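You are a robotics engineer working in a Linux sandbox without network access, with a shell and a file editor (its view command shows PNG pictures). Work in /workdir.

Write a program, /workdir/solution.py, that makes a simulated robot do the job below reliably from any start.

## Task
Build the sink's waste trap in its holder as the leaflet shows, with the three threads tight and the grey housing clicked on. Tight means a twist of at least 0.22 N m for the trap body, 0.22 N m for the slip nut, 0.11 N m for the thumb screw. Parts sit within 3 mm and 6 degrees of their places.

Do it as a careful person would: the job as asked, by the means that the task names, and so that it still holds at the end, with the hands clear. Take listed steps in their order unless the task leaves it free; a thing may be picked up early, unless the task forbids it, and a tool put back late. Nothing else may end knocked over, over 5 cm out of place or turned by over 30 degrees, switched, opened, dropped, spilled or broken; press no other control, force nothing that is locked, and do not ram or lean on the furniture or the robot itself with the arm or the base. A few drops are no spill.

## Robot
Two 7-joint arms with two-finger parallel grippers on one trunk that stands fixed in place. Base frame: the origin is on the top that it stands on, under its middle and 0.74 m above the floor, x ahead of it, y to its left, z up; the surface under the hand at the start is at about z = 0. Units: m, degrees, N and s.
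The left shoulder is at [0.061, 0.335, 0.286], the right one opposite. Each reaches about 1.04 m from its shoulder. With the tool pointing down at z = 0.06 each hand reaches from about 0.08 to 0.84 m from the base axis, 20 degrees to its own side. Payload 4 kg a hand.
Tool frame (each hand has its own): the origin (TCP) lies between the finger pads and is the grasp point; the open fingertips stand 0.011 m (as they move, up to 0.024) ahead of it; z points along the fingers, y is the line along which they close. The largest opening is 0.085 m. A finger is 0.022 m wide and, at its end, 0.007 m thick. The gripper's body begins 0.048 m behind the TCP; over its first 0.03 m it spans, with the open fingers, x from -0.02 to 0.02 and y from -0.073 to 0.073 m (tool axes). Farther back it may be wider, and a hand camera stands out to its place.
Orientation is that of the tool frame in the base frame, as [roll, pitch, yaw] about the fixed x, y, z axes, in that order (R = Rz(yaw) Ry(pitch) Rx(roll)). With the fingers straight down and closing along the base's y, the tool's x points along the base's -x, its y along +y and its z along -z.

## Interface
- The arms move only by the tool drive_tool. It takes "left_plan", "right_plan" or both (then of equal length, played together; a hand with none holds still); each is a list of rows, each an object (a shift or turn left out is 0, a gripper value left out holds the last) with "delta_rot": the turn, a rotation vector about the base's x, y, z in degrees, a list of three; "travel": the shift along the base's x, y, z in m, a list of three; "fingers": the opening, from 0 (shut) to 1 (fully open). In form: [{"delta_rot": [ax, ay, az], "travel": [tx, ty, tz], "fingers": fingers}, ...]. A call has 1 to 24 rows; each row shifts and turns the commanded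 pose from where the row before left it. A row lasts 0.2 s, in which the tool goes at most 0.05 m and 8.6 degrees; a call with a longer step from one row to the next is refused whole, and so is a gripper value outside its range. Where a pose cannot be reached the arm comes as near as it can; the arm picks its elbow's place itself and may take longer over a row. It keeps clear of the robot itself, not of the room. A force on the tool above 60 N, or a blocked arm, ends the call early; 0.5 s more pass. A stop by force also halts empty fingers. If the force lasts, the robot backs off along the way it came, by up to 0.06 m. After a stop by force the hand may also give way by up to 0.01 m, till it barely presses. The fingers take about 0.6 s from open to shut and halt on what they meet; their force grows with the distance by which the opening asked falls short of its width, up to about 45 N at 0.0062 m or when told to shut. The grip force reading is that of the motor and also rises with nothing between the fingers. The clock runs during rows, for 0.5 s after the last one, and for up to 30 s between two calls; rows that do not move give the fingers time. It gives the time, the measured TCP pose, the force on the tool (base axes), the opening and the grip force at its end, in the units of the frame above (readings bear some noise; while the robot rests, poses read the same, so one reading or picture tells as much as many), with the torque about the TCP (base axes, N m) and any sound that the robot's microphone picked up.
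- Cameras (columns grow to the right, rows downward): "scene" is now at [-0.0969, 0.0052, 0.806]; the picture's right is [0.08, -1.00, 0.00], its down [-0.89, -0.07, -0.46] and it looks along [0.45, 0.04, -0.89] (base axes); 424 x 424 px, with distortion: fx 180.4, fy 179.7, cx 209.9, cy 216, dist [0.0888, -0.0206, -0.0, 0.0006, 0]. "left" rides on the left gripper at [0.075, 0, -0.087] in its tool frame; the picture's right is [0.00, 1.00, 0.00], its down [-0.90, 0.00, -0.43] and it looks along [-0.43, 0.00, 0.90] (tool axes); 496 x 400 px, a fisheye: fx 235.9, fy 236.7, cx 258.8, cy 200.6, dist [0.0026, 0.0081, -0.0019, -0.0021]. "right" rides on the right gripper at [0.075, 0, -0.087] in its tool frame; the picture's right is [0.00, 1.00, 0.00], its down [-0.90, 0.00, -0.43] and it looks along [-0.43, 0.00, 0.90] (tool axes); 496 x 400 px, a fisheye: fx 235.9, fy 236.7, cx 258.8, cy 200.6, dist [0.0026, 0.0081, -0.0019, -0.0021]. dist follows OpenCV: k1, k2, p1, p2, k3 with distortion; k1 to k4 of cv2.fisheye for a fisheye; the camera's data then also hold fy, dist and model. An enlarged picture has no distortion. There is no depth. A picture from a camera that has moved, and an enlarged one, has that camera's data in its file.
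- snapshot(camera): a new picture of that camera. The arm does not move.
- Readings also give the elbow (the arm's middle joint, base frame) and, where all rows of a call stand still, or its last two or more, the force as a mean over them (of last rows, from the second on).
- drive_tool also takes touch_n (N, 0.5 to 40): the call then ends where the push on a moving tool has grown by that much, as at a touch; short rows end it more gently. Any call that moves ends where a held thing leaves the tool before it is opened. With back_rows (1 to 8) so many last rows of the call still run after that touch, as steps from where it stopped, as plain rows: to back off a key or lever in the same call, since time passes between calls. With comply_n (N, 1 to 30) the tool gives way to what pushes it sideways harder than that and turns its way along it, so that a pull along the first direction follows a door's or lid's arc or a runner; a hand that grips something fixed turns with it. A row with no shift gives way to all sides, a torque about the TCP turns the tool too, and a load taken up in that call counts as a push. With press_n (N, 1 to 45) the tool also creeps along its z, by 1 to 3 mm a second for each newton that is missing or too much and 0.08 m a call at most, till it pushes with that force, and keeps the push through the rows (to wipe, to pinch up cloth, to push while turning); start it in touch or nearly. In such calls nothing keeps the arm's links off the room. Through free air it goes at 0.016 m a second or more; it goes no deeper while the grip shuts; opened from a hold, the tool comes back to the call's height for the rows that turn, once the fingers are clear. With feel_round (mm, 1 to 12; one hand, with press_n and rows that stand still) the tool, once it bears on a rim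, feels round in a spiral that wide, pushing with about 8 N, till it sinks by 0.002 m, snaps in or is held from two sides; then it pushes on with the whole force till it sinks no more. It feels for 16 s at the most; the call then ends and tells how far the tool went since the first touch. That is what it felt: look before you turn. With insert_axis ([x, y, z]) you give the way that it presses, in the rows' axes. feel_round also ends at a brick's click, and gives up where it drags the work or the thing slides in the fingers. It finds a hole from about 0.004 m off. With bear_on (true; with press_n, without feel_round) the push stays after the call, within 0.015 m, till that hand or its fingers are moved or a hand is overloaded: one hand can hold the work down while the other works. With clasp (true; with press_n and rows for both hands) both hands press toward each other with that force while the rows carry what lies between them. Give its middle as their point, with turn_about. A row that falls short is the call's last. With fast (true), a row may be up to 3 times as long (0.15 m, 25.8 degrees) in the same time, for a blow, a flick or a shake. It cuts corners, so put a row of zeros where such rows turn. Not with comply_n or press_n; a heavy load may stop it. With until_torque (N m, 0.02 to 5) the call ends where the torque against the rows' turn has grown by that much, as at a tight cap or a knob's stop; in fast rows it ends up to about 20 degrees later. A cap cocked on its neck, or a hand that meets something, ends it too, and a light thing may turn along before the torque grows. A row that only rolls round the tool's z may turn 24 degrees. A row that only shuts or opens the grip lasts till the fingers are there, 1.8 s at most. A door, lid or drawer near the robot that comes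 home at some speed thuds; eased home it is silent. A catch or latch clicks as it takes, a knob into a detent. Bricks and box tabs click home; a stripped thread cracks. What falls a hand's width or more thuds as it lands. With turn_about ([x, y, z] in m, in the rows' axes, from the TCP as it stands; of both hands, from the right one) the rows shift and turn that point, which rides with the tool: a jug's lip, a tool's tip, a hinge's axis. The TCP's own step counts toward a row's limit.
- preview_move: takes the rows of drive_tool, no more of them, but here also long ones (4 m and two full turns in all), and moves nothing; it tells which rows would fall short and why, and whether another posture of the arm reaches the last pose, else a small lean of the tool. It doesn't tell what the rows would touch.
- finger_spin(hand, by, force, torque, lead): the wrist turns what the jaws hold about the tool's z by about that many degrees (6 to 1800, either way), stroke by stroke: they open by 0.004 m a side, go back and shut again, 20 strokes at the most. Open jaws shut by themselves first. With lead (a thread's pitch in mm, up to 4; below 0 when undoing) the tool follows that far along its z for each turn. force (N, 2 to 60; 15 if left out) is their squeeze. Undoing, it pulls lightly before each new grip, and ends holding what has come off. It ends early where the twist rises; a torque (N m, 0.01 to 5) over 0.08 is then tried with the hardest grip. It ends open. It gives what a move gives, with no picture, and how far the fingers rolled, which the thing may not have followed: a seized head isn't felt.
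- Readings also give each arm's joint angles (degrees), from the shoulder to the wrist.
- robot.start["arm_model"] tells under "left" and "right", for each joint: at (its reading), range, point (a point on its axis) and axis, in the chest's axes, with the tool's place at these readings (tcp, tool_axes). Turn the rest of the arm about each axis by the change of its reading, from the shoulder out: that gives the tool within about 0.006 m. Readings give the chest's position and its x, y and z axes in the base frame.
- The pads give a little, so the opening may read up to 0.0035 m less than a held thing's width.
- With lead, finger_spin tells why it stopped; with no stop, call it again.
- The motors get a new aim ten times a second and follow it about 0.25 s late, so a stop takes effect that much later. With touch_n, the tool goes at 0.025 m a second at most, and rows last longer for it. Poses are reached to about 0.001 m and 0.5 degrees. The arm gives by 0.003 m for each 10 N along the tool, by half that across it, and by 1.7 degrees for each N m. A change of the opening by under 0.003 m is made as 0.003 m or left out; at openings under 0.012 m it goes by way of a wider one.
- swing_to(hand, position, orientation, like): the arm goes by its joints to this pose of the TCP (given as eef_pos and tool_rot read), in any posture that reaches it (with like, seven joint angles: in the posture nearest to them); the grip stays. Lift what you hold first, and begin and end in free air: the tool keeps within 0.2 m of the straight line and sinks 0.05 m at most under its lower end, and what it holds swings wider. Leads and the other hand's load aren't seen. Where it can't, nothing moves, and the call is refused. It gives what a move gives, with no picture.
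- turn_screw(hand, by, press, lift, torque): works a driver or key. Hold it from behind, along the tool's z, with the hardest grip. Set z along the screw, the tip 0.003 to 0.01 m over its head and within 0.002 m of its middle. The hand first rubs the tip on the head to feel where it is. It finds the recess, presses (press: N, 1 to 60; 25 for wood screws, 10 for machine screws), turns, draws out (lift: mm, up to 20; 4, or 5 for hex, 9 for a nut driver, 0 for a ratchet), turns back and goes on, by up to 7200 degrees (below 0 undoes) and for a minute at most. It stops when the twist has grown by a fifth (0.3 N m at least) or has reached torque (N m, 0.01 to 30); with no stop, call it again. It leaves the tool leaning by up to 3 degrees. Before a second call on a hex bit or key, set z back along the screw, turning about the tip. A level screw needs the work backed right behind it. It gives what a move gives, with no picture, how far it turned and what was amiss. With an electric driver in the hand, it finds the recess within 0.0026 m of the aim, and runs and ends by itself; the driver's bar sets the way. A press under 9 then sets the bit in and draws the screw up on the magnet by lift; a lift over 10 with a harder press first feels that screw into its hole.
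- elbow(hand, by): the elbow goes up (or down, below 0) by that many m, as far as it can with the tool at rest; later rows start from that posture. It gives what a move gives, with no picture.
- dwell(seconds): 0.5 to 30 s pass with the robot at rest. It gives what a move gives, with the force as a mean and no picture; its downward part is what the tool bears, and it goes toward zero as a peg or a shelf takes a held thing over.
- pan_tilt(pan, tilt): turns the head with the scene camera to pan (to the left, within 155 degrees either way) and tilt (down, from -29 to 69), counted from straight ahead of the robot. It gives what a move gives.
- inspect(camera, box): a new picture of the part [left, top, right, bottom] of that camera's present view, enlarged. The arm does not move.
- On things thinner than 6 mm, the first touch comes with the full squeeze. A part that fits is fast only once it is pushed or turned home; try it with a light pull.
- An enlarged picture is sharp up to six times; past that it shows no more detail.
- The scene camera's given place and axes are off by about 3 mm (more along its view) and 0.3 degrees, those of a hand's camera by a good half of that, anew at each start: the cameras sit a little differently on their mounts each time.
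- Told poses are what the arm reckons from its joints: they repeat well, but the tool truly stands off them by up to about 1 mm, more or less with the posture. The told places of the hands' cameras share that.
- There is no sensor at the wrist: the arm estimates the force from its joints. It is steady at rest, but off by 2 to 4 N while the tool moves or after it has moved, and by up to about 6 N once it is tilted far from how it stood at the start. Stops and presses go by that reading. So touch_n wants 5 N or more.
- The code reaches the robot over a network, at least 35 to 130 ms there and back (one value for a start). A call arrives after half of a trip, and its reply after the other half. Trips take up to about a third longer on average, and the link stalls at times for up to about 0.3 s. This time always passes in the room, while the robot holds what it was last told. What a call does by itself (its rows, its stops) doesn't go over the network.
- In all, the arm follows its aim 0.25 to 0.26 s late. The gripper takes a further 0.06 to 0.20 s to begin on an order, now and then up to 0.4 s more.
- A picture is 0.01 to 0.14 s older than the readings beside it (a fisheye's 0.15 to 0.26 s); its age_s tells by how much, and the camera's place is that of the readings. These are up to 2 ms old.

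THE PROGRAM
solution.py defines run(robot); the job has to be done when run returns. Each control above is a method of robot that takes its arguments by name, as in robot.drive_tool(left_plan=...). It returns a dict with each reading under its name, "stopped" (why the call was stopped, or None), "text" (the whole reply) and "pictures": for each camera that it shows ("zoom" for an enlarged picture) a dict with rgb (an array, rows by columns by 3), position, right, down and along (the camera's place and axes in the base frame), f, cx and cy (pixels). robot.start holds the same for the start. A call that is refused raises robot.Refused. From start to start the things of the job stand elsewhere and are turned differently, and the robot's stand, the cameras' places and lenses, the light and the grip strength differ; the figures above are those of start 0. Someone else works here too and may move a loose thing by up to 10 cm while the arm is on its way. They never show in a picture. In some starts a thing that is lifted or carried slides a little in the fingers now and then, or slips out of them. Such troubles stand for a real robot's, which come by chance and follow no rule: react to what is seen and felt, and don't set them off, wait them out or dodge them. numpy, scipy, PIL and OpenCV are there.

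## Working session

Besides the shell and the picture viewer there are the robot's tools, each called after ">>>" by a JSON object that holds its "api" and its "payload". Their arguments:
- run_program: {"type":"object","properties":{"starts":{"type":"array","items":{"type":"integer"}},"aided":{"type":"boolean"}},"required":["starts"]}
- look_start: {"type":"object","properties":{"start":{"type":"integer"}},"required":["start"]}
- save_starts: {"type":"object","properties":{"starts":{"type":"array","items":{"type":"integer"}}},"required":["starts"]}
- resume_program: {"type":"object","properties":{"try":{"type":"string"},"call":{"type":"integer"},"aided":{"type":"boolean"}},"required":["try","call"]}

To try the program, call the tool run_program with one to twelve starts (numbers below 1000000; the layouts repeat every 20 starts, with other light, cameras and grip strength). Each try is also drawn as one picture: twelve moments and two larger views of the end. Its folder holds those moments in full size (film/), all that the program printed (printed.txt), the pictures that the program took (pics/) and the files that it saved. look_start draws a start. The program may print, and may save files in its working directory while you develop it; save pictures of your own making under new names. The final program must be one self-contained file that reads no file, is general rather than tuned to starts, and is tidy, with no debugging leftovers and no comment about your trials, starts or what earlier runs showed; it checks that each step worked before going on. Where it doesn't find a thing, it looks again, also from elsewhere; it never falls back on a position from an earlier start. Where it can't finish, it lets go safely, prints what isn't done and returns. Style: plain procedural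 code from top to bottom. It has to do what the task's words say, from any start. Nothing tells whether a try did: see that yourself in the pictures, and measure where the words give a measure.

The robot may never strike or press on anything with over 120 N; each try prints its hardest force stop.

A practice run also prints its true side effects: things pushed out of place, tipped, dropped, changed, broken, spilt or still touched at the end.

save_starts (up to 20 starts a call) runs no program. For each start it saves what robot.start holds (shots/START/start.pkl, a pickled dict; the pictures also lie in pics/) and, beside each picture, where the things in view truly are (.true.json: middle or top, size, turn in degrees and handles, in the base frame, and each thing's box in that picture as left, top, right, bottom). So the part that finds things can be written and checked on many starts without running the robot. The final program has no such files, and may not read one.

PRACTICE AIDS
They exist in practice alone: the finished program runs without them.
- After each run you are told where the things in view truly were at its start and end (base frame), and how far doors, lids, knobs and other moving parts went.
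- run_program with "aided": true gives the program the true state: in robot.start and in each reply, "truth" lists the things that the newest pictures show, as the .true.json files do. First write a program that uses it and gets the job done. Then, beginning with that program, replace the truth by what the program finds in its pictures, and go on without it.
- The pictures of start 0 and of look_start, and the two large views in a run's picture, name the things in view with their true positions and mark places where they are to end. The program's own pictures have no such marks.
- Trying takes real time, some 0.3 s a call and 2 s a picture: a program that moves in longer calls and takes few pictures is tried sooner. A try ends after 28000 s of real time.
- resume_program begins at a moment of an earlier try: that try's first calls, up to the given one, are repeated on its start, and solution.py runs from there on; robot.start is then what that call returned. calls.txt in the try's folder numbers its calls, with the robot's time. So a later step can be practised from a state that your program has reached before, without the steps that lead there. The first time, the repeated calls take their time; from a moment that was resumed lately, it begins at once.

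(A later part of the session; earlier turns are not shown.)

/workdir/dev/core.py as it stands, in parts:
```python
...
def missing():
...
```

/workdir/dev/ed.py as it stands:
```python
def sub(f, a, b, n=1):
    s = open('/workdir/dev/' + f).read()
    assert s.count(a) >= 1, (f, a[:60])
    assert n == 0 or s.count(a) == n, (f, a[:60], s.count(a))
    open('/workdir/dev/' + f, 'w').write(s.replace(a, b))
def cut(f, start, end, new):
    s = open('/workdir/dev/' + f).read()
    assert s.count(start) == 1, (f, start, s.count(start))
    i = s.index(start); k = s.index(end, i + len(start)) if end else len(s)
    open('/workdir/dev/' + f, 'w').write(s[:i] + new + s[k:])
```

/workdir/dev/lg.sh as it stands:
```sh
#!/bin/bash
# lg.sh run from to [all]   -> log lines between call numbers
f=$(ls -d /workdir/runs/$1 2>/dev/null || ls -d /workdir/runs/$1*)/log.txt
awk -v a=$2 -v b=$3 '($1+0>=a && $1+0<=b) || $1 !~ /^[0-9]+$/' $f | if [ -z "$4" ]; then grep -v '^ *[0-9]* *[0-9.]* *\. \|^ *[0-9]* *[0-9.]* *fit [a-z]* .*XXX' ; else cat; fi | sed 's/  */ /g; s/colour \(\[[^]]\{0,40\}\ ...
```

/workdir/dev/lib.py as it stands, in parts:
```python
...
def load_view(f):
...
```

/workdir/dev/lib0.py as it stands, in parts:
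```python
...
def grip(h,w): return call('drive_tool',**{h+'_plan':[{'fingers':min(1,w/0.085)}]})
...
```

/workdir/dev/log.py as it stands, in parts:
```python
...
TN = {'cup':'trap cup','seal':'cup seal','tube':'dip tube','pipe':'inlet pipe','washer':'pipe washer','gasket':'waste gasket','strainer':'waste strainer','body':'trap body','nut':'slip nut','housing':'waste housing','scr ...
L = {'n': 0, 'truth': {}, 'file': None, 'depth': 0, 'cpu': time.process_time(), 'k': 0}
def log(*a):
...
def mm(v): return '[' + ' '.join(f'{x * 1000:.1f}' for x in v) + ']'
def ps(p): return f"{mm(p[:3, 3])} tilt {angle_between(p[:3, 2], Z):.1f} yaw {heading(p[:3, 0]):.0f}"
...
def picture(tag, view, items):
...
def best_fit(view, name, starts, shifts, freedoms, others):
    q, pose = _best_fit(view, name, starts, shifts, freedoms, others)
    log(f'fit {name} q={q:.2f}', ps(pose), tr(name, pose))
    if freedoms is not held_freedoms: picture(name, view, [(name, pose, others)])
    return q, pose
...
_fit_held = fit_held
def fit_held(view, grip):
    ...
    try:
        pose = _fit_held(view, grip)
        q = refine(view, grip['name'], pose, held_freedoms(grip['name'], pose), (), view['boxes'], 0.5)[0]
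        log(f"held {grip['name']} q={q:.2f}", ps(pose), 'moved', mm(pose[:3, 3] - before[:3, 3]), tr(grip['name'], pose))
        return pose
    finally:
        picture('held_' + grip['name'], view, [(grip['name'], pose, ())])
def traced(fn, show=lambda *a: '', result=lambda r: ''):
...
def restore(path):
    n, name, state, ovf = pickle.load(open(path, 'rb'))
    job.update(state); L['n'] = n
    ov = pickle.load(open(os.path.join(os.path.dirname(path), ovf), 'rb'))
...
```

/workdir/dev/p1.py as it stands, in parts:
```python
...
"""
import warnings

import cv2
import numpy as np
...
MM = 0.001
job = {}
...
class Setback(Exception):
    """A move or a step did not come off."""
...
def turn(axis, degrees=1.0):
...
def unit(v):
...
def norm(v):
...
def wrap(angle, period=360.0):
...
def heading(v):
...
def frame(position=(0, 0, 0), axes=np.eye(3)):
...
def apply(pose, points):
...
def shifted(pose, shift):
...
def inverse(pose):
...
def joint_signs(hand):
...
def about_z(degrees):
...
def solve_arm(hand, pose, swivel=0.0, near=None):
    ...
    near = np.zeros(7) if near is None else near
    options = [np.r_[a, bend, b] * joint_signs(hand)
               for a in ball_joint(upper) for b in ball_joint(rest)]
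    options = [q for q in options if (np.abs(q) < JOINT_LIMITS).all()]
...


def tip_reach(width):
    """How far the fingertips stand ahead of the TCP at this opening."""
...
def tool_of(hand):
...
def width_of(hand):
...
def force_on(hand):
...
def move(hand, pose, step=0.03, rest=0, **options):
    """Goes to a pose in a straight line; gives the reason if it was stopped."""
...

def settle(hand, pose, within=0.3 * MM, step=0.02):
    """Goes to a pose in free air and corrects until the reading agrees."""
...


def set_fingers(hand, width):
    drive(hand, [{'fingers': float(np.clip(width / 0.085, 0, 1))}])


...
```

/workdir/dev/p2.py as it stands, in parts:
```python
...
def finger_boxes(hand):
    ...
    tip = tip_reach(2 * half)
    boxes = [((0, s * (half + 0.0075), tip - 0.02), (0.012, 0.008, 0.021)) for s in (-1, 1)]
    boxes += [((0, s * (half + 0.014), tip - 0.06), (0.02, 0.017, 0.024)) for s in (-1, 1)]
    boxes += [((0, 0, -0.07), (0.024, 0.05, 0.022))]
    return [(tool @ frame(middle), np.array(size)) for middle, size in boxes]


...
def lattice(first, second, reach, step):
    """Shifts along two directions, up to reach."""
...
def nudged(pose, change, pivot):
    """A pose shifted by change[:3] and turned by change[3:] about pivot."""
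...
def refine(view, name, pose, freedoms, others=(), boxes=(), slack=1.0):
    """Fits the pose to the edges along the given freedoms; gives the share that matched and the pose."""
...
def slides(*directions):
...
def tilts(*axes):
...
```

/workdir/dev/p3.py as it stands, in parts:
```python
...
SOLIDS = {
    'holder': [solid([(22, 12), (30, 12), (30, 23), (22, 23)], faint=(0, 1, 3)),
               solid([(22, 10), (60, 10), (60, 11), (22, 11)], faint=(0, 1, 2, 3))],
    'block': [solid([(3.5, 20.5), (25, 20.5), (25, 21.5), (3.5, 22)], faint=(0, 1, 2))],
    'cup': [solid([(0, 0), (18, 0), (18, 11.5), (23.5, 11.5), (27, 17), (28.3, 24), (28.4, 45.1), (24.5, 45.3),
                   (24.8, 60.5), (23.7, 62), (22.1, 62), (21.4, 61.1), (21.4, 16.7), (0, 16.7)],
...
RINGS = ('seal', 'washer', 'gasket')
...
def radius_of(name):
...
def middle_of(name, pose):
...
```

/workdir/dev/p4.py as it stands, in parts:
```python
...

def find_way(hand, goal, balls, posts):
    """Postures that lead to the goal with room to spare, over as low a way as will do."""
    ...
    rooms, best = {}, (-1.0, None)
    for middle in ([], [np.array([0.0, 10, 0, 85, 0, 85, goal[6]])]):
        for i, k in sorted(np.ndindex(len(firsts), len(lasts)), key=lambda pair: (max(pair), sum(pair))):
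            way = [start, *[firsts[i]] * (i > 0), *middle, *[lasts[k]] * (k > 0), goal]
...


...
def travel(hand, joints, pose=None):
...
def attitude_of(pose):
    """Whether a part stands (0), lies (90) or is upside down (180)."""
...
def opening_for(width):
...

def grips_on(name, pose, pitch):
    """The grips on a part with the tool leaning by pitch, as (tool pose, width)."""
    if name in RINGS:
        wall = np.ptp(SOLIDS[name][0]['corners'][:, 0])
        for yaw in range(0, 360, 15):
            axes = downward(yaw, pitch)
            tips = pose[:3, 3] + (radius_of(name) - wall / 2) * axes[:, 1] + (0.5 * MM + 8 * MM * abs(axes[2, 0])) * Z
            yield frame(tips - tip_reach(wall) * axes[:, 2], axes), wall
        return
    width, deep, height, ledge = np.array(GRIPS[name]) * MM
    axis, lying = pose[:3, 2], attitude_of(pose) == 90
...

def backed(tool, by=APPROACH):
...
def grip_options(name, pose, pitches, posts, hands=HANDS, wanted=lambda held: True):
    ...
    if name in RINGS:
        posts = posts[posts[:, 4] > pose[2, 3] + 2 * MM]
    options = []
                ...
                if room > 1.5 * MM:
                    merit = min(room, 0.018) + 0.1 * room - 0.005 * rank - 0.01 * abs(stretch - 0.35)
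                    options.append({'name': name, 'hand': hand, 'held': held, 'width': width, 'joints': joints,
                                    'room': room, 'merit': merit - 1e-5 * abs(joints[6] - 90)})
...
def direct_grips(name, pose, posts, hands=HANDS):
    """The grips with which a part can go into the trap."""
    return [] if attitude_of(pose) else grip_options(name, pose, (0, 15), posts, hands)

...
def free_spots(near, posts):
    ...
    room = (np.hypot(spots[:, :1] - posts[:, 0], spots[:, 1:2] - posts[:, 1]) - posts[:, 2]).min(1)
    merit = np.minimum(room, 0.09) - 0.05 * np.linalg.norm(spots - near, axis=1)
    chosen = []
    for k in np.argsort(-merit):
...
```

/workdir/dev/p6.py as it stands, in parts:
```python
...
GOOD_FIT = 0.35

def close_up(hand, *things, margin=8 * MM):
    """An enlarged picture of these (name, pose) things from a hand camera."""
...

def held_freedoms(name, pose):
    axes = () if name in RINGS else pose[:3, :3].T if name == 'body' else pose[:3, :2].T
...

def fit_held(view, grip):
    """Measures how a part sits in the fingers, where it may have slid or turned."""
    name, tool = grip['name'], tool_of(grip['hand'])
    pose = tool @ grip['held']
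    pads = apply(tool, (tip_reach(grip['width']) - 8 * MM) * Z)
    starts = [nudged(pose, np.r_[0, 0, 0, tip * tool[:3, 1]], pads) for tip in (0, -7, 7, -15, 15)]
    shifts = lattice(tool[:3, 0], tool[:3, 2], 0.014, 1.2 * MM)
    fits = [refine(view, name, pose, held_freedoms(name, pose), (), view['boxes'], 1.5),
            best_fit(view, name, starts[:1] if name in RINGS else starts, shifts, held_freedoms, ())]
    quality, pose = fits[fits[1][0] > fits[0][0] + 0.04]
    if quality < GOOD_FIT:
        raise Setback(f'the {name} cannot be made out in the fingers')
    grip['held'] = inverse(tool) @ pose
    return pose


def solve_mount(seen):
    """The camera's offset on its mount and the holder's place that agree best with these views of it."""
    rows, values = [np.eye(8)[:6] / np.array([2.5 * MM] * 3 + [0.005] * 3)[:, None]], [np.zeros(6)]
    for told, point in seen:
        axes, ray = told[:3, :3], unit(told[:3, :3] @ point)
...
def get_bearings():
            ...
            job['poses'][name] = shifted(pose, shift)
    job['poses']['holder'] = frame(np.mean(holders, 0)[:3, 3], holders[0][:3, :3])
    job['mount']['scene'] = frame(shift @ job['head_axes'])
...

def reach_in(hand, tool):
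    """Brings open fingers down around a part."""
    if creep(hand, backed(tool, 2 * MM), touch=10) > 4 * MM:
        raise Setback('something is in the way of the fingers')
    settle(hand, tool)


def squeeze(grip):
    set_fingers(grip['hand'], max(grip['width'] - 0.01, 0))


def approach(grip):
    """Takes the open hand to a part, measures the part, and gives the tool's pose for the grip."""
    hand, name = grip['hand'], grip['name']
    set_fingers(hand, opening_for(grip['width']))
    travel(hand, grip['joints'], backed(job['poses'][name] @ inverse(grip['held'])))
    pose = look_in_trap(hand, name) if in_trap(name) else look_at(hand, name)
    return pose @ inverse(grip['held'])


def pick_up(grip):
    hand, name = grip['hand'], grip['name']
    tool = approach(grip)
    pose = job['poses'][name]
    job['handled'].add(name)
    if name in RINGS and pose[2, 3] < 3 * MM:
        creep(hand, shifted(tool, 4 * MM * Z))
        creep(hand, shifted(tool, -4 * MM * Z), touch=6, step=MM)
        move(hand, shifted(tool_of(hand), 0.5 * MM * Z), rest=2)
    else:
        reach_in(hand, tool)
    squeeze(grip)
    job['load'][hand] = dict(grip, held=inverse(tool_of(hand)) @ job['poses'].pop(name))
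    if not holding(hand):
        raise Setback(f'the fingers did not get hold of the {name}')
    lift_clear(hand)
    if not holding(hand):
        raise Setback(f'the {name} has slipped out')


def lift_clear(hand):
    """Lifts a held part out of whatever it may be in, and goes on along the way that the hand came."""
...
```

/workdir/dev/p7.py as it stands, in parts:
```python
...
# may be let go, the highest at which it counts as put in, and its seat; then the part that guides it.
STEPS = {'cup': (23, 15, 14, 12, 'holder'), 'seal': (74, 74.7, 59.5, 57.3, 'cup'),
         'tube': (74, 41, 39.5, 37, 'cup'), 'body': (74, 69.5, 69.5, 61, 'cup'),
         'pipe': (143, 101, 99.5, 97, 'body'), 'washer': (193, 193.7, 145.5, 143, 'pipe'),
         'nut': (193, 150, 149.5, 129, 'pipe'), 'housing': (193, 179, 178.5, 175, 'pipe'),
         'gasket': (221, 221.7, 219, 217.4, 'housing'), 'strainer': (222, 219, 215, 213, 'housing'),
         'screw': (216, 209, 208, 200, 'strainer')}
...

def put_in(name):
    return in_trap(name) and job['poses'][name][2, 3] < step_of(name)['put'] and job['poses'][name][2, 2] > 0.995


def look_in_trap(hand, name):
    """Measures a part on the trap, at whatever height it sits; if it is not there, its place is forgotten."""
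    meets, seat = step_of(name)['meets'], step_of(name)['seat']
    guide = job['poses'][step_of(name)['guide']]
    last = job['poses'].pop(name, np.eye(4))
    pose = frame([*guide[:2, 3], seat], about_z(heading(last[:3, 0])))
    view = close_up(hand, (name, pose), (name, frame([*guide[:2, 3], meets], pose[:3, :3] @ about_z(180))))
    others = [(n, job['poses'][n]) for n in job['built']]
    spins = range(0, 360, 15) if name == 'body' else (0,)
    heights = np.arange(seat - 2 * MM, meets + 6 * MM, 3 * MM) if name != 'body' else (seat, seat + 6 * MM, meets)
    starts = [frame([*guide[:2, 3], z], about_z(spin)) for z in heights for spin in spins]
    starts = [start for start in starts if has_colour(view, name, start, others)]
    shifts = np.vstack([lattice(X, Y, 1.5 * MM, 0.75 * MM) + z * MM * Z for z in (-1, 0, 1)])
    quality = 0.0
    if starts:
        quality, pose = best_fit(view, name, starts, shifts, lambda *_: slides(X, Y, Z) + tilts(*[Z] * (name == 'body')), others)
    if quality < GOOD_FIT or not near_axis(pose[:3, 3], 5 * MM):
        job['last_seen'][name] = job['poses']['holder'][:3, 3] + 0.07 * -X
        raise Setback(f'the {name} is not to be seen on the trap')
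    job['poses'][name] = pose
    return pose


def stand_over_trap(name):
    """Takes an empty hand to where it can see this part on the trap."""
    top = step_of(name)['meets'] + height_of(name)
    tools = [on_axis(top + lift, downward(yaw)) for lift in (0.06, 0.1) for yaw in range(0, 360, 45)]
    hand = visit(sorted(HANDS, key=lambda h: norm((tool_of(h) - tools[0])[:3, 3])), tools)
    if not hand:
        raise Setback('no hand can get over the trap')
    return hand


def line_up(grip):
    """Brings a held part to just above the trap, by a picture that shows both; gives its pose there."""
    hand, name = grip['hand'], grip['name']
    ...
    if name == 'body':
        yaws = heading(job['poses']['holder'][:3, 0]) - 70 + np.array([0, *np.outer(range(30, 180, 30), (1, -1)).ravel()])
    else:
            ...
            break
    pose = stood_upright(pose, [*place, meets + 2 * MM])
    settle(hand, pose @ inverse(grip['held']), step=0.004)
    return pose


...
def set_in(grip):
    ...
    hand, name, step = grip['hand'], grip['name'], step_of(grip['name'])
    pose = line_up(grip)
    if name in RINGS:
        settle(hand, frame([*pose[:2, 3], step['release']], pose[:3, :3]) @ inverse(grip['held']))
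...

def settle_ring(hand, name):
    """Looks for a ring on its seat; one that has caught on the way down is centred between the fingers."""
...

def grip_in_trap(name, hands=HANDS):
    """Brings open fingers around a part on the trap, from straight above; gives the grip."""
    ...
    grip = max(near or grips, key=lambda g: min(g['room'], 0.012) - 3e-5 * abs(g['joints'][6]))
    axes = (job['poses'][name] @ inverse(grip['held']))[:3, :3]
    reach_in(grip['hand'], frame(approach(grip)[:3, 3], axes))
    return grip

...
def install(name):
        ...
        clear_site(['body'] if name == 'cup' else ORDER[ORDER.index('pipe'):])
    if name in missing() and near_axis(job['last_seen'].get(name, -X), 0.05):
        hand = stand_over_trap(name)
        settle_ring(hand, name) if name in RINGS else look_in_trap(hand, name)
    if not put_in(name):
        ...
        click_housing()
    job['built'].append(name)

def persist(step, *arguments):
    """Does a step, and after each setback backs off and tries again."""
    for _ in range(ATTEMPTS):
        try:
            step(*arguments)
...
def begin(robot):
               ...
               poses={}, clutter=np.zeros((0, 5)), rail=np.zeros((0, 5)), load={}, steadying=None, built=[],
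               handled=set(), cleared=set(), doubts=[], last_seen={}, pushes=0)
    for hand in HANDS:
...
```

View /tmp/a.png

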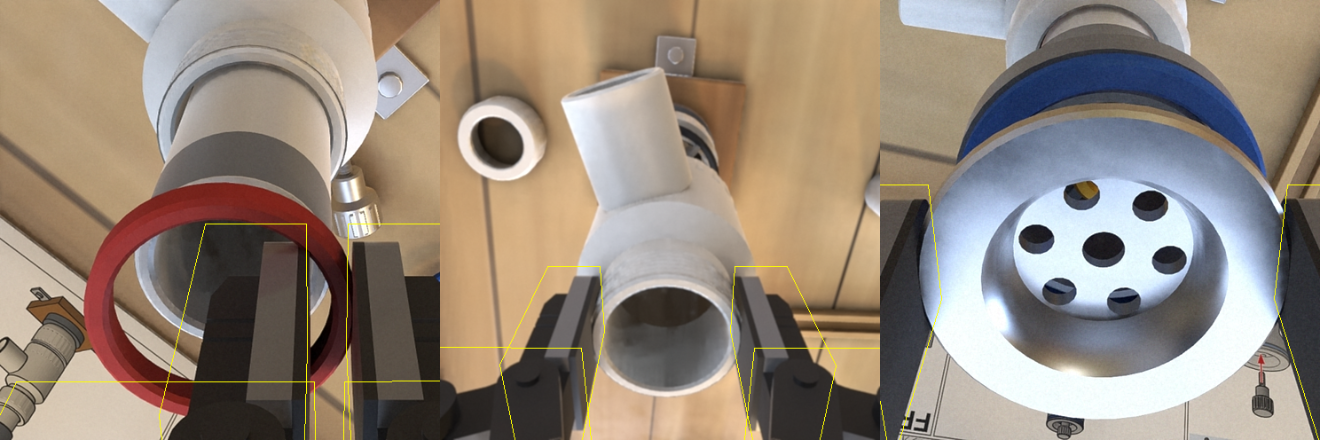

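```bash
cd /workdir/dev; python3 - <<'EOF'
from ed import *
sub('p2.py', '''    boxes = [((0, s * (half + 0.0075), tip - 0.02), (0.012, 0.008, 0.021)) for s in (-1, 1)]
    boxes += [((0, s * (half + 0.014), tip - 0.06), (0.02, 0.017, 0.024)) for s in (-1, 1)]
    boxes += [((0, 0, -0.07), (0.024, 0.05, 0.022))]''', '''    boxes = [((0, s * (half + 0.007), tip - 0.022), (0.0112, 0.0072, 0.02)) for s in (-1, 1)]
    boxes += [((0, s * (half + 0.014), tip - 0.06), (0.014, 0.015, 0.018)) for s in (-1, 1)]
    boxes += [((0, 0, -0.07), (0.022, 0.05, 0.022))]''')
# wrist never flipped
sub('p1.py', '''    options = [np.r_[a, bend, b] * joint_signs(hand)
               for a in ball_joint(upper) for b in ball_joint(rest)]''', '''    options = [np.r_[a, bend, ball_joint(rest)[0]] * joint_signs(hand) for a in ball_joint(upper)]''')
cut('p1.py', "def settle(", "def set_fingers(", '''def settle(hand, pose, within=0.35 * MM, step=0.02):
    """Goes to a pose in free air and corrects until the reading agrees."""
    free = force_on(hand)
    for _ in range(5):
        now = tool_of(hand)
        error = pose[:3, 3] - now[:3, 3]
        if norm(error * [1, 1, 0.5]) < within and norm(pose[:3, :3] - now[:3, :3]) < 0.01:
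            return
        aim = shifted(pose, -0.3 * error) if norm(error) < 1.5 * MM else pose
        stopped = move(hand, aim, step, rest=3)
        if stopped:
            raise Setback(f'the hand was stopped: {stopped}')
        if norm(force_on(hand) - free) > 7:
            break
    if norm(pose[:3, 3] - tool_of(hand)[:3, 3]) > 3 * MM:
        raise Setback('the hand did not get to its place')


''')
sub('p4.py', "def find_way(", '''def detours(goal):
    """No posture on the way at first, then one with the hand held high, then others like it."""
    high = np.array([0.0, 5, 0, 75, 0, 85, goal[6]])
    yield []
    yield [high]
    for _ in range(16):
        yield [np.clip(high + job['chance'].uniform(-1, 1, 7) * [70, 15, 0, 25, 60, 25, 90], -160, 160)]


def whim():
    """A small random bonus for a choice, which grows with each setback so that another one gets its turn."""
    return job['setbacks'] * 2 * MM * job['chance'].random()


def find_way(''')
sub('p4.py', "    for middle in ([], [np.array([0.0, 10, 0, 85, 0, 85, goal[6]])]):\n", "    for count, middle in enumerate(detours(goal)):\n        if count > 1 and best[0] > 0.008:\n            break\n")
sub('p4.py', "- 0.01 * abs(stretch - 0.35)\n", "- 0.01 * abs(stretch - 0.35) + whim()\n")
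sub('p4.py', "    merit = np.minimum(room, 0.09) - 0.05 * np.linalg.norm(spots - near, axis=1)\n", "    merit = np.minimum(room, 0.09) - 0.05 * np.linalg.norm(spots - near, axis=1) + [3 * whim() for _ in spots]\n")
sub('p7.py', "    for _ in range(ATTEMPTS):\n", "    for job['setbacks'] in range(ATTEMPTS):\n")
sub('p7.py', "pushes=0)", "pushes=0,\n               setbacks=0, chance=np.random.default_rng(0))")
# rings
cut('p4.py', "    if name in RINGS:\n        wall", "    width, deep, height", '''    if name in RINGS:
        wall = np.ptp(SOLIDS[name][0]['corners'][:, 0])
        for axes in (downward(yaw, pitch) for yaw in range(0, 360, 15)):
            tips = wall_point(name, pose, axes) + (8 * MM * abs(axes[2, 0]) - 0.7 * MM) * Z
            if wall_point(name, pose, axes)[2] > high_side(name, pose) - 1.5 * MM:
                yield frame(tips - tip_reach(wall) * axes[:, 2], axes), wall
        return
''')
sub('p4.py', "def grips_on(", '''def wall_point(name, pose, axes):
    """The underside of a ring's wall on the side of the tool's y."""
    out = unit(axes[:, 1] - (axes[:, 1] @ pose[:3, 2]) * pose[:3, 2])
    return pose[:3, 3] + SOLIDS[name][0]['corners'][:, 0].mean() * out


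def high_side(name, pose):
    """The greatest height of a part's lower rim."""
    return pose[2, 3] + radius_of(name) * norm(pose[:2, 2])


def grips_on(''')
sub('p4.py', "posts = posts[posts[:, 4] > pose[2, 3] + 2 * MM]", "posts = posts[posts[:, 4] > high_side(name, pose) + 2 * MM]")
sub('p4.py', "    return [] if attitude_of(pose) else grip_options", "    return [] if attitude_of(pose) else grip_options")
cut('p6.py', "def held_freedoms(", "def solve_mount(", '''def fit_held(view, grip):
    """Measures how a part sits in the fingers, where it may have slid or turned."""
    name, tool = grip['name'], tool_of(grip['hand'])
    pose, (x, y, z) = tool @ grip['held'], tool[:3, :3].T
    if name in RINGS:
        freedoms, shifts = slides(z) + tilts(x, y), np.outer(np.arange(-3, 5) * MM, z)
    else:
        freedoms, shifts = slides(X, Y, Z) + tilts(*pose[:3, :2 + (name == 'body')].T), lattice(x, z, 0.014, 1.2 * MM)
    pads = apply(tool, (tip_reach(grip['width']) - (2 if name in RINGS else 8) * MM) * Z)
    starts = [nudged(pose, np.r_[0, 0, 0, tip * y], pads) for tip in (0, -7, 7, -15, 15, -25, 25)]
    fits = [refine(view, name, pose, freedoms, (), view['boxes'], 1.5),
            best_fit(view, name, starts, shifts, lambda *_: freedoms, ())]
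    quality, pose = fits[fits[1][0] > fits[0][0] + 0.04]
    if quality < GOOD_FIT:
        raise Setback(f'the {name} cannot be made out in the fingers')
    grip['held'] = inverse(tool) @ pose
    return pose


''')
sub('log.py', "    if freedoms is not held_freedoms: picture", "    if not L.get('held'): picture")
sub('log.py', "        pose = _fit_held(view, grip)\n        q = refine(view, grip['name'], pose, held_freedoms(grip['name'], pose), (), view['boxes'], 0.5)[0]", "        L['held'] = True; pose = _fit_held(view, grip)\n        q = refine(view, grip['name'], pose, slides(Z), (), view['boxes'], 0.5)[0]")
sub('log.py', "    finally:\n        picture('held_'", "    finally:\n        L['held'] = False; picture('held_'")
sub('log.py', "    log(f'fit {name} q=", "    if not L.get('held'): log(f'fit {name} q=")
sub('log.py', "    job.update(state); L['n'] = n", "    job.update(setbacks=0, chance=np.random.default_rng(0)); job.update(state); L['n'] = n")
cut('p6.py', "def reach_in(", "def lift_clear(", '''def reach_in(hand, tool):
    """Brings open fingers down around a part."""
    if creep(hand, backed(tool, 5 * MM), touch=10):
        raise Setback('something is in the way of the fingers')
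    settle(hand, backed(tool, 4 * MM), 0.5 * MM)
    if creep(hand, tool, touch=7, step=2 * MM) > 2.5 * MM:
        raise Setback('something is under the fingertips')


def squeeze(grip):
    set_fingers(grip['hand'], max(grip['width'] - 0.01, 0))


def approach(grip):
    """Takes the open hand to a part, measures the part, and gives the tool's pose for the grip."""
    hand, name = grip['hand'], grip['name']
    planned = job['poses'][name] @ inverse(grip['held'])
    set_fingers(hand, opening_for(grip['width']))
    travel(hand, grip['joints'], backed(planned))
    pose = look_in_trap(hand, name) if in_trap(name) else look_at(hand, name)
    if attitude_of(pose) == 90:
        return pose @ inverse(grip['held'])
    options = [tool for tool, _ in grips_on(name, pose, heading([-planned[2, 2], planned[2, 0]]))]
    return min(options, key=lambda tool: norm(tool[:3, :3] - planned[:3, :3]))


def pick_up(grip):
    hand, name = grip['hand'], grip['name']
    tool = approach(grip)
    job['handled'].add(name)
    reach_in(hand, tool)
    squeeze(grip)
    tool, pose = tool_of(hand), job['poses'].pop(name)
    if name in RINGS:
        # The pinch levels the ring and draws it up against the outer finger.
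        middle = apply(tool, tip_reach(grip['width']) * Z + (width_of(hand) / 2 - radius_of(name) - 0.3 * MM) * Y)
        pose = frame([*middle[:2], max(wall_point(name, pose, tool[:3, :3])[2], middle[2] - 2 * MM)])
    job['load'][hand] = dict(grip, held=inverse(tool) @ pose)
    if not holding(hand):
        raise Setback(f'the fingers did not get hold of the {name}')
    lift_clear(hand)
    if not holding(hand):
        raise Setback(f'the {name} has slipped out')


''')
sub('p6.py', "    job['poses']['holder'] = frame(np.mean(holders, 0)[:3, 3], holders[0][:3, :3])", "    job['poses']['holder'] = frame(np.mean(holders, 0)[:3, 3], about_z(wrap(heading(holders[0][:3, 0]), 60)))")
cut('p7.py', "def settle_ring(", "def grip_in_trap(", "")
cut('p7.py', "def put_in(", "def stand_over_trap(", '''def put_in(name):
    pose = job['poses'].get(name)
    return in_trap(name) and high_side(name, pose) < step_of(name)['put'] and pose[2, 2] > 0.99


def poses_in_trap(name):
    """The poses that a part may have on the trap; a ring may also hang by one side."""
    step = step_of(name)
    centre = job['poses'][step['guide']][:3, 3] * [1, 1, 0]
    heights = np.arange(step['seat'] - 2 * MM, step['meets'] + 6 * MM, 3 * MM)
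    if name == 'body':
        return [frame(centre + z * Z, about_z(yaw)) for z in heights[::2] for yaw in range(0, 360, 15)]
    hanging = [turn(about_z(yaw)[:, 1], 17) for yaw in range(0, 360, 30)] * (name in RINGS)
    sag = radius_of(name) * np.sin(np.radians(17))
    return ([frame(centre + z * Z) for z in heights]
            + [frame(centre + (step['meets'] - sag) * Z - 2 * MM * axes[:, 2] * [1, 1, 0], axes) for axes in hanging])


def look_in_trap(hand, name):
    """Measures a part on the trap, at whatever height it sits; if it is not there, its place is forgotten."""
    job['poses'].pop(name, None)
    job['last_seen'][name] = job['poses']['holder'][:3, 3] - 0.07 * X
    starts, others = poses_in_trap(name), [(n, job['poses'][n]) for n in job['built']]
    view = close_up(hand, *[(name, start) for start in starts[::3] + starts[-1:]], margin=5 * MM)
    starts = [start for start in starts if has_colour(view, name, start, others)]
    shifts = np.vstack([lattice(X, Y, 2.3 * MM, 0.75 * MM) + z * MM * Z for z in (-1, 0, 1)])
    freedoms = slides(X, Y, Z) + (tilts(X, Y) if name in RINGS else tilts(Z) if name == 'body' else [])
    if starts:
        quality, pose = best_fit(view, name, starts, shifts, lambda *_: freedoms, others)
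        if quality > GOOD_FIT and near_axis(pose[:3, 3], 8 * MM):
            job['poses'][name] = pose
            return pose
    raise Setback(f'the {name} is not to be seen on the trap')


''')
sub('p7.py', '''    if name in RINGS:
        settle(hand, frame([*pose[:2, 3], step['release']], pose[:3, :3]) @ inverse(grip['held']))
        let_go(hand, 0.05)
        return settle_ring(hand, name)
    if lower(''', '''    if name in RINGS:
        tips = apply(tool_of(hand), tip_reach(grip['width']) * Z)
        creep(hand, shifted(tool_of(hand), (step['release'] - tips[2]) * Z), touch=6, step=MM)
    elif lower(''')
sub('p7.py', "    pose = line_up(grip)\n", "    line_up(grip)\n")
sub('p7.py', '''    pose = stood_upright(pose, [*place, meets + 2 * MM])
    settle(hand, pose @ inverse(grip['held']), step=0.004)
    return pose
''', '''    settle(hand, stood_upright(pose, [*place, meets + 4 * MM]) @ inverse(grip['held']), step=0.004)
''')
sub('p7.py', "by a picture that shows both; gives its pose there.", "by a picture that shows both.")
sub('p7.py', "        hand = stand_over_trap(name)\n        settle_ring(hand, name) if name in RINGS else look_in_trap(hand, name)", "        look_in_trap(stand_over_trap(name), name)")
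sub('p7.py', "(74, 74.7, 59.5, 57.3, 'cup')", "(74, 74.5, 68, 57.3, 'cup')")
sub('p7.py', "(193, 193.7, 145.5, 143, 'pipe')", "(193, 193.5, 185, 143, 'pipe')")
sub('p7.py', "(221, 221.7, 219, 217.4, 'housing')", "(221, 221.5, 219.6, 217.4, 'housing')")
sub('p7.py', " - 70 + np.array", " - 71.5 + np.array")
sub('p7.py', '''    axes = (job['poses'][name] @ inverse(grip['held']))[:3, :3]
    reach_in(grip['hand'], frame(approach(grip)[:3, 3], axes))
''', '''    reach_in(grip['hand'], approach(grip))
''')
EOF
./build.sh log.py; cat > u5.py <<'EOF'
from lib import *
print(heading([-downward(30, 15)[2, 2], downward(30, 15)[2, 0]]))
for f in ['039_start1/v0296', '039_start1/v0312', '039_start3/v0303', '039_start3/v0313', '038_start0/v0354', '038_start0/v0517', '038_start0/v0130']:
    v = load_view(glob.glob(f'/workdir/runs/{f}*.pkl')[0]); name = v['items'][0][0]
    job.update(poses=v['poses'], built=v['built'], last_seen={}); close_up = lambda *a, **k: v
    globals()['close_up'] = close_up
    p = look_in_trap('left', name); t = v['truth'][TN[name]]
    print(f, name, ps(p), mm(middle_of(name, p) - t['centre']), t['tilt'], high_side(name, p).round(4), put_in(name), len(list(grips_on(name, p, 0))))
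EOF
OMP_NUM_THREADS=1 python3 u5.py
```

```text
-15.000000000000002Traceback (most recent call last):
  File "/workdir/dev/u5.py", line 7, in <module>
    p = look_in_trap('left', name); t = v['truth'][TN[name]]
  File "prog", line 1766, in look_in_trap
  File "prog", line 1413, in close_up
  File "prog", line 369, in enlarge
KeyError: 'lens'
```

```bash
cd /workdir/dev; python3 - <<'EOF'
from ed import *
sub('p6.py', "heading([-planned[2, 2], planned[2, 0]])", "heading(-planned[2, [2, 0]])")
EOF
sed -i "s/globals()\['close_up'\] = close_up/sys.modules['lib'].close_up = close_up/" u5.py; OMP_NUM_THREADS=1 python3 u5.py; grep -n "install washer" ../runs/039_start[13]/log.txt | sed -n '1,2p;9,10p'; grep -n "> set_in washer" ../runs/039_start[13]/log.txt
```

```text
-15.000000000000002
039_start1/v0296 washer [347.1 150.9 185.9] tilt 17.3 yaw 0 [-0.8 0.2 -0.2] 18 0.1918 False 4
039_start1/v0312 washer [346.9 150.9 185.8] tilt 17.6 yaw 0 [-0.9 0.2 -0.3] 18 0.1918 False 4
039_start3/v0303 washer [347.9 -48.7 187.7] tilt 17.5 yaw 1 [-0.2 1.2 0.7] 18 0.1938 False 5
039_start3/v0313 washer [348.1 -49.5 186.1] tilt 20.7 yaw 0 [0.1 0.6 -1.0] 18 0.1932 False 3
038_start0/v0354 washer [347.7 -51.1 144.5] tilt 5.2 yaw -0 [-0.6 -1.2 1.5] 0 0.1463 True 10
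038_start0/v0517 gasket [348.9 -50.0 217.2] tilt 0.3 yaw 0 [-0.1 0.0 0.5] 0 0.2174 True 24
038_start0/v0130 seal [349.1 -50.4 57.5] tilt 6.6 yaw -0 [0.9 -0.5 0.4] 0 0.0607 True 7
../runs/039_start1/log.txt:405: 263   580.0 > install washer
../runs/039_start1/log.txt:517: 346   702.9 > install washer
../runs/039_start3/log.txt:407: 266   588.7 > install washer
../runs/039_start3/log.txt:513: 343   706.5 > install washer
../runs/039_start1/log.txt:425: 278   609.5   > set_in washer left lean 0 w 3.8 room 21.6
../runs/039_start3/log.txt:428: 282   620.5   > set_in washer left lean 0 w 3.8 room 22.8
```

```bash
cd /workdir/dev; python3 - <<'EOF'
from ed import *
sub('p7.py', "step_of(name)['put'] and pose[2, 2] > 0.99", "step_of(name)['put'] and (name in RINGS or pose[2, 2] > 0.99)")
sub('p7.py', '''    if name in missing() and near_axis(job['last_seen'].get(name, -X), 0.05):
        look_in_trap(stand_over_trap(name), name)
''', '''    if name in missing() and name in job['handled']:
        with suppress(Setback):
            look_in_trap(stand_over_trap(name), name)
''')
sub('p7.py', "    job['last_seen'][name] = job['poses']['holder'][:3, 3] - 0.07 * X\n", "")
sub('p7.py', "    job['built'].append(name)", "    if name in RINGS:\n        job['poses'][name] = frame([*job['poses'][step_of(name)['guide']][:2, 3], step_of(name)['seat']])\n    job['built'].append(name)")
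sub('p1.py', "import warnings\n", "import warnings\nfrom contextlib import suppress\n")
EOF
./build.sh log.py; echo /workdir/runs/039_start1 > resume.txt; sed -n 346p ../runs/039_start1/calls.txt
```

```text
346 702.9 s drive_tool
```

>>> {"api": "resume_program", "payload": {"try": "039_start1", "call": 346, "aided": true}}

```text
start 1: the program ran to its end; ended at 1574 s after 329 calls; force stops 0; side effects: none; picture: runs/040_start1/film.png
truly, at the start (base frame, m): trap cup middle [0.44, 0.189, 0.031], turned -163.0 degrees; cup seal middle [0.302, 0.316, 0.011], turned -83.0 degrees; dip tube middle [0.235, 0.0, 0.03], turned 36.0 degrees; inlet pipe middle [0.26, 0.226, 0.048], turned -1.0 degrees; pipe washer middle [0.387, 0.325, 0.012], turned -83.0 degrees; waste gasket middle [0.471, 0.335, 0.011], turned -83.0 degrees; waste strainer middle [0.154, 0.18, 0.006], turned -53.0 degrees; trap body middle [0.419, 0.047, 0.025], turned 127.0 degrees; slip nut middle [0.248, 0.593, 0.012], turned -29.0 degrees; waste housing middle [0.165, 0.34, 0.023], turned -47.0 degrees; thumb screw middle [0.316, 0.043, 0.01], turned 48.0 degrees; screw block middle [0.288, 0.465, 0.011], turned -90.0 degrees; trap leaflet middle [0.62, 0.176, 0.133], turned -91.0 degrees; soap grate middle [0.378, -0.155, 0.007], turned -86.0 degrees; black pump head middle [0.264, -0.16, 0.009], turned -90.0 degrees; seal rest middle [0.387, 0.325, 0.005], turned -83.0 degrees
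truly, at the end (base frame, m): trap cup middle [0.348, 0.15, 0.043], turned -152.0 degrees; cup seal middle [0.348, 0.151, 0.059], turned -85.0 degrees; inlet pipe middle [0.348, 0.149, 0.145], turned -2.0 degrees; pipe washer middle [0.348, 0.15, 0.146], turned -96.0 degrees; waste gasket middle [0.348, 0.15, 0.219], turned -86.0 degrees; waste strainer middle [0.349, 0.15, 0.218], turned -54.0 degrees; trap body middle [0.362, 0.141, 0.102], turned -31.0 degrees; slip nut middle [0.348, 0.15, 0.141], turned -51.0 degrees; waste housing middle [0.348, 0.149, 0.198], turned -50.0 degrees; thumb screw middle [0.348, 0.149, 0.22], turned -107.0 degrees; long pump tube middle [0.408, -0.764, 0.07], turned -90.0 degrees; short pump tube middle [0.408, -0.816, 0.085], turned -90.0 degrees; pump block middle [0.408, -0.79, 0.047], turned -90.0 degrees; tall flask middle [0.438, -0.635, 0.055], turned -90.0 degrees; screw block middle [0.295, 0.463, 0.011], turned -90.0 degrees; bamboo tray middle [0.308, 0.95, 0.018], turned -90.0 degrees
Setback: the fingers did not get hold of the washer.
Setback: the gasket sits too high.
Setback: the block is not where it was seen.
built ['cup', 'seal', 'tube', 'body', 'pipe', 'washer', 'nut', 'housing', 'gasket', 'strainer', 'screw']
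```

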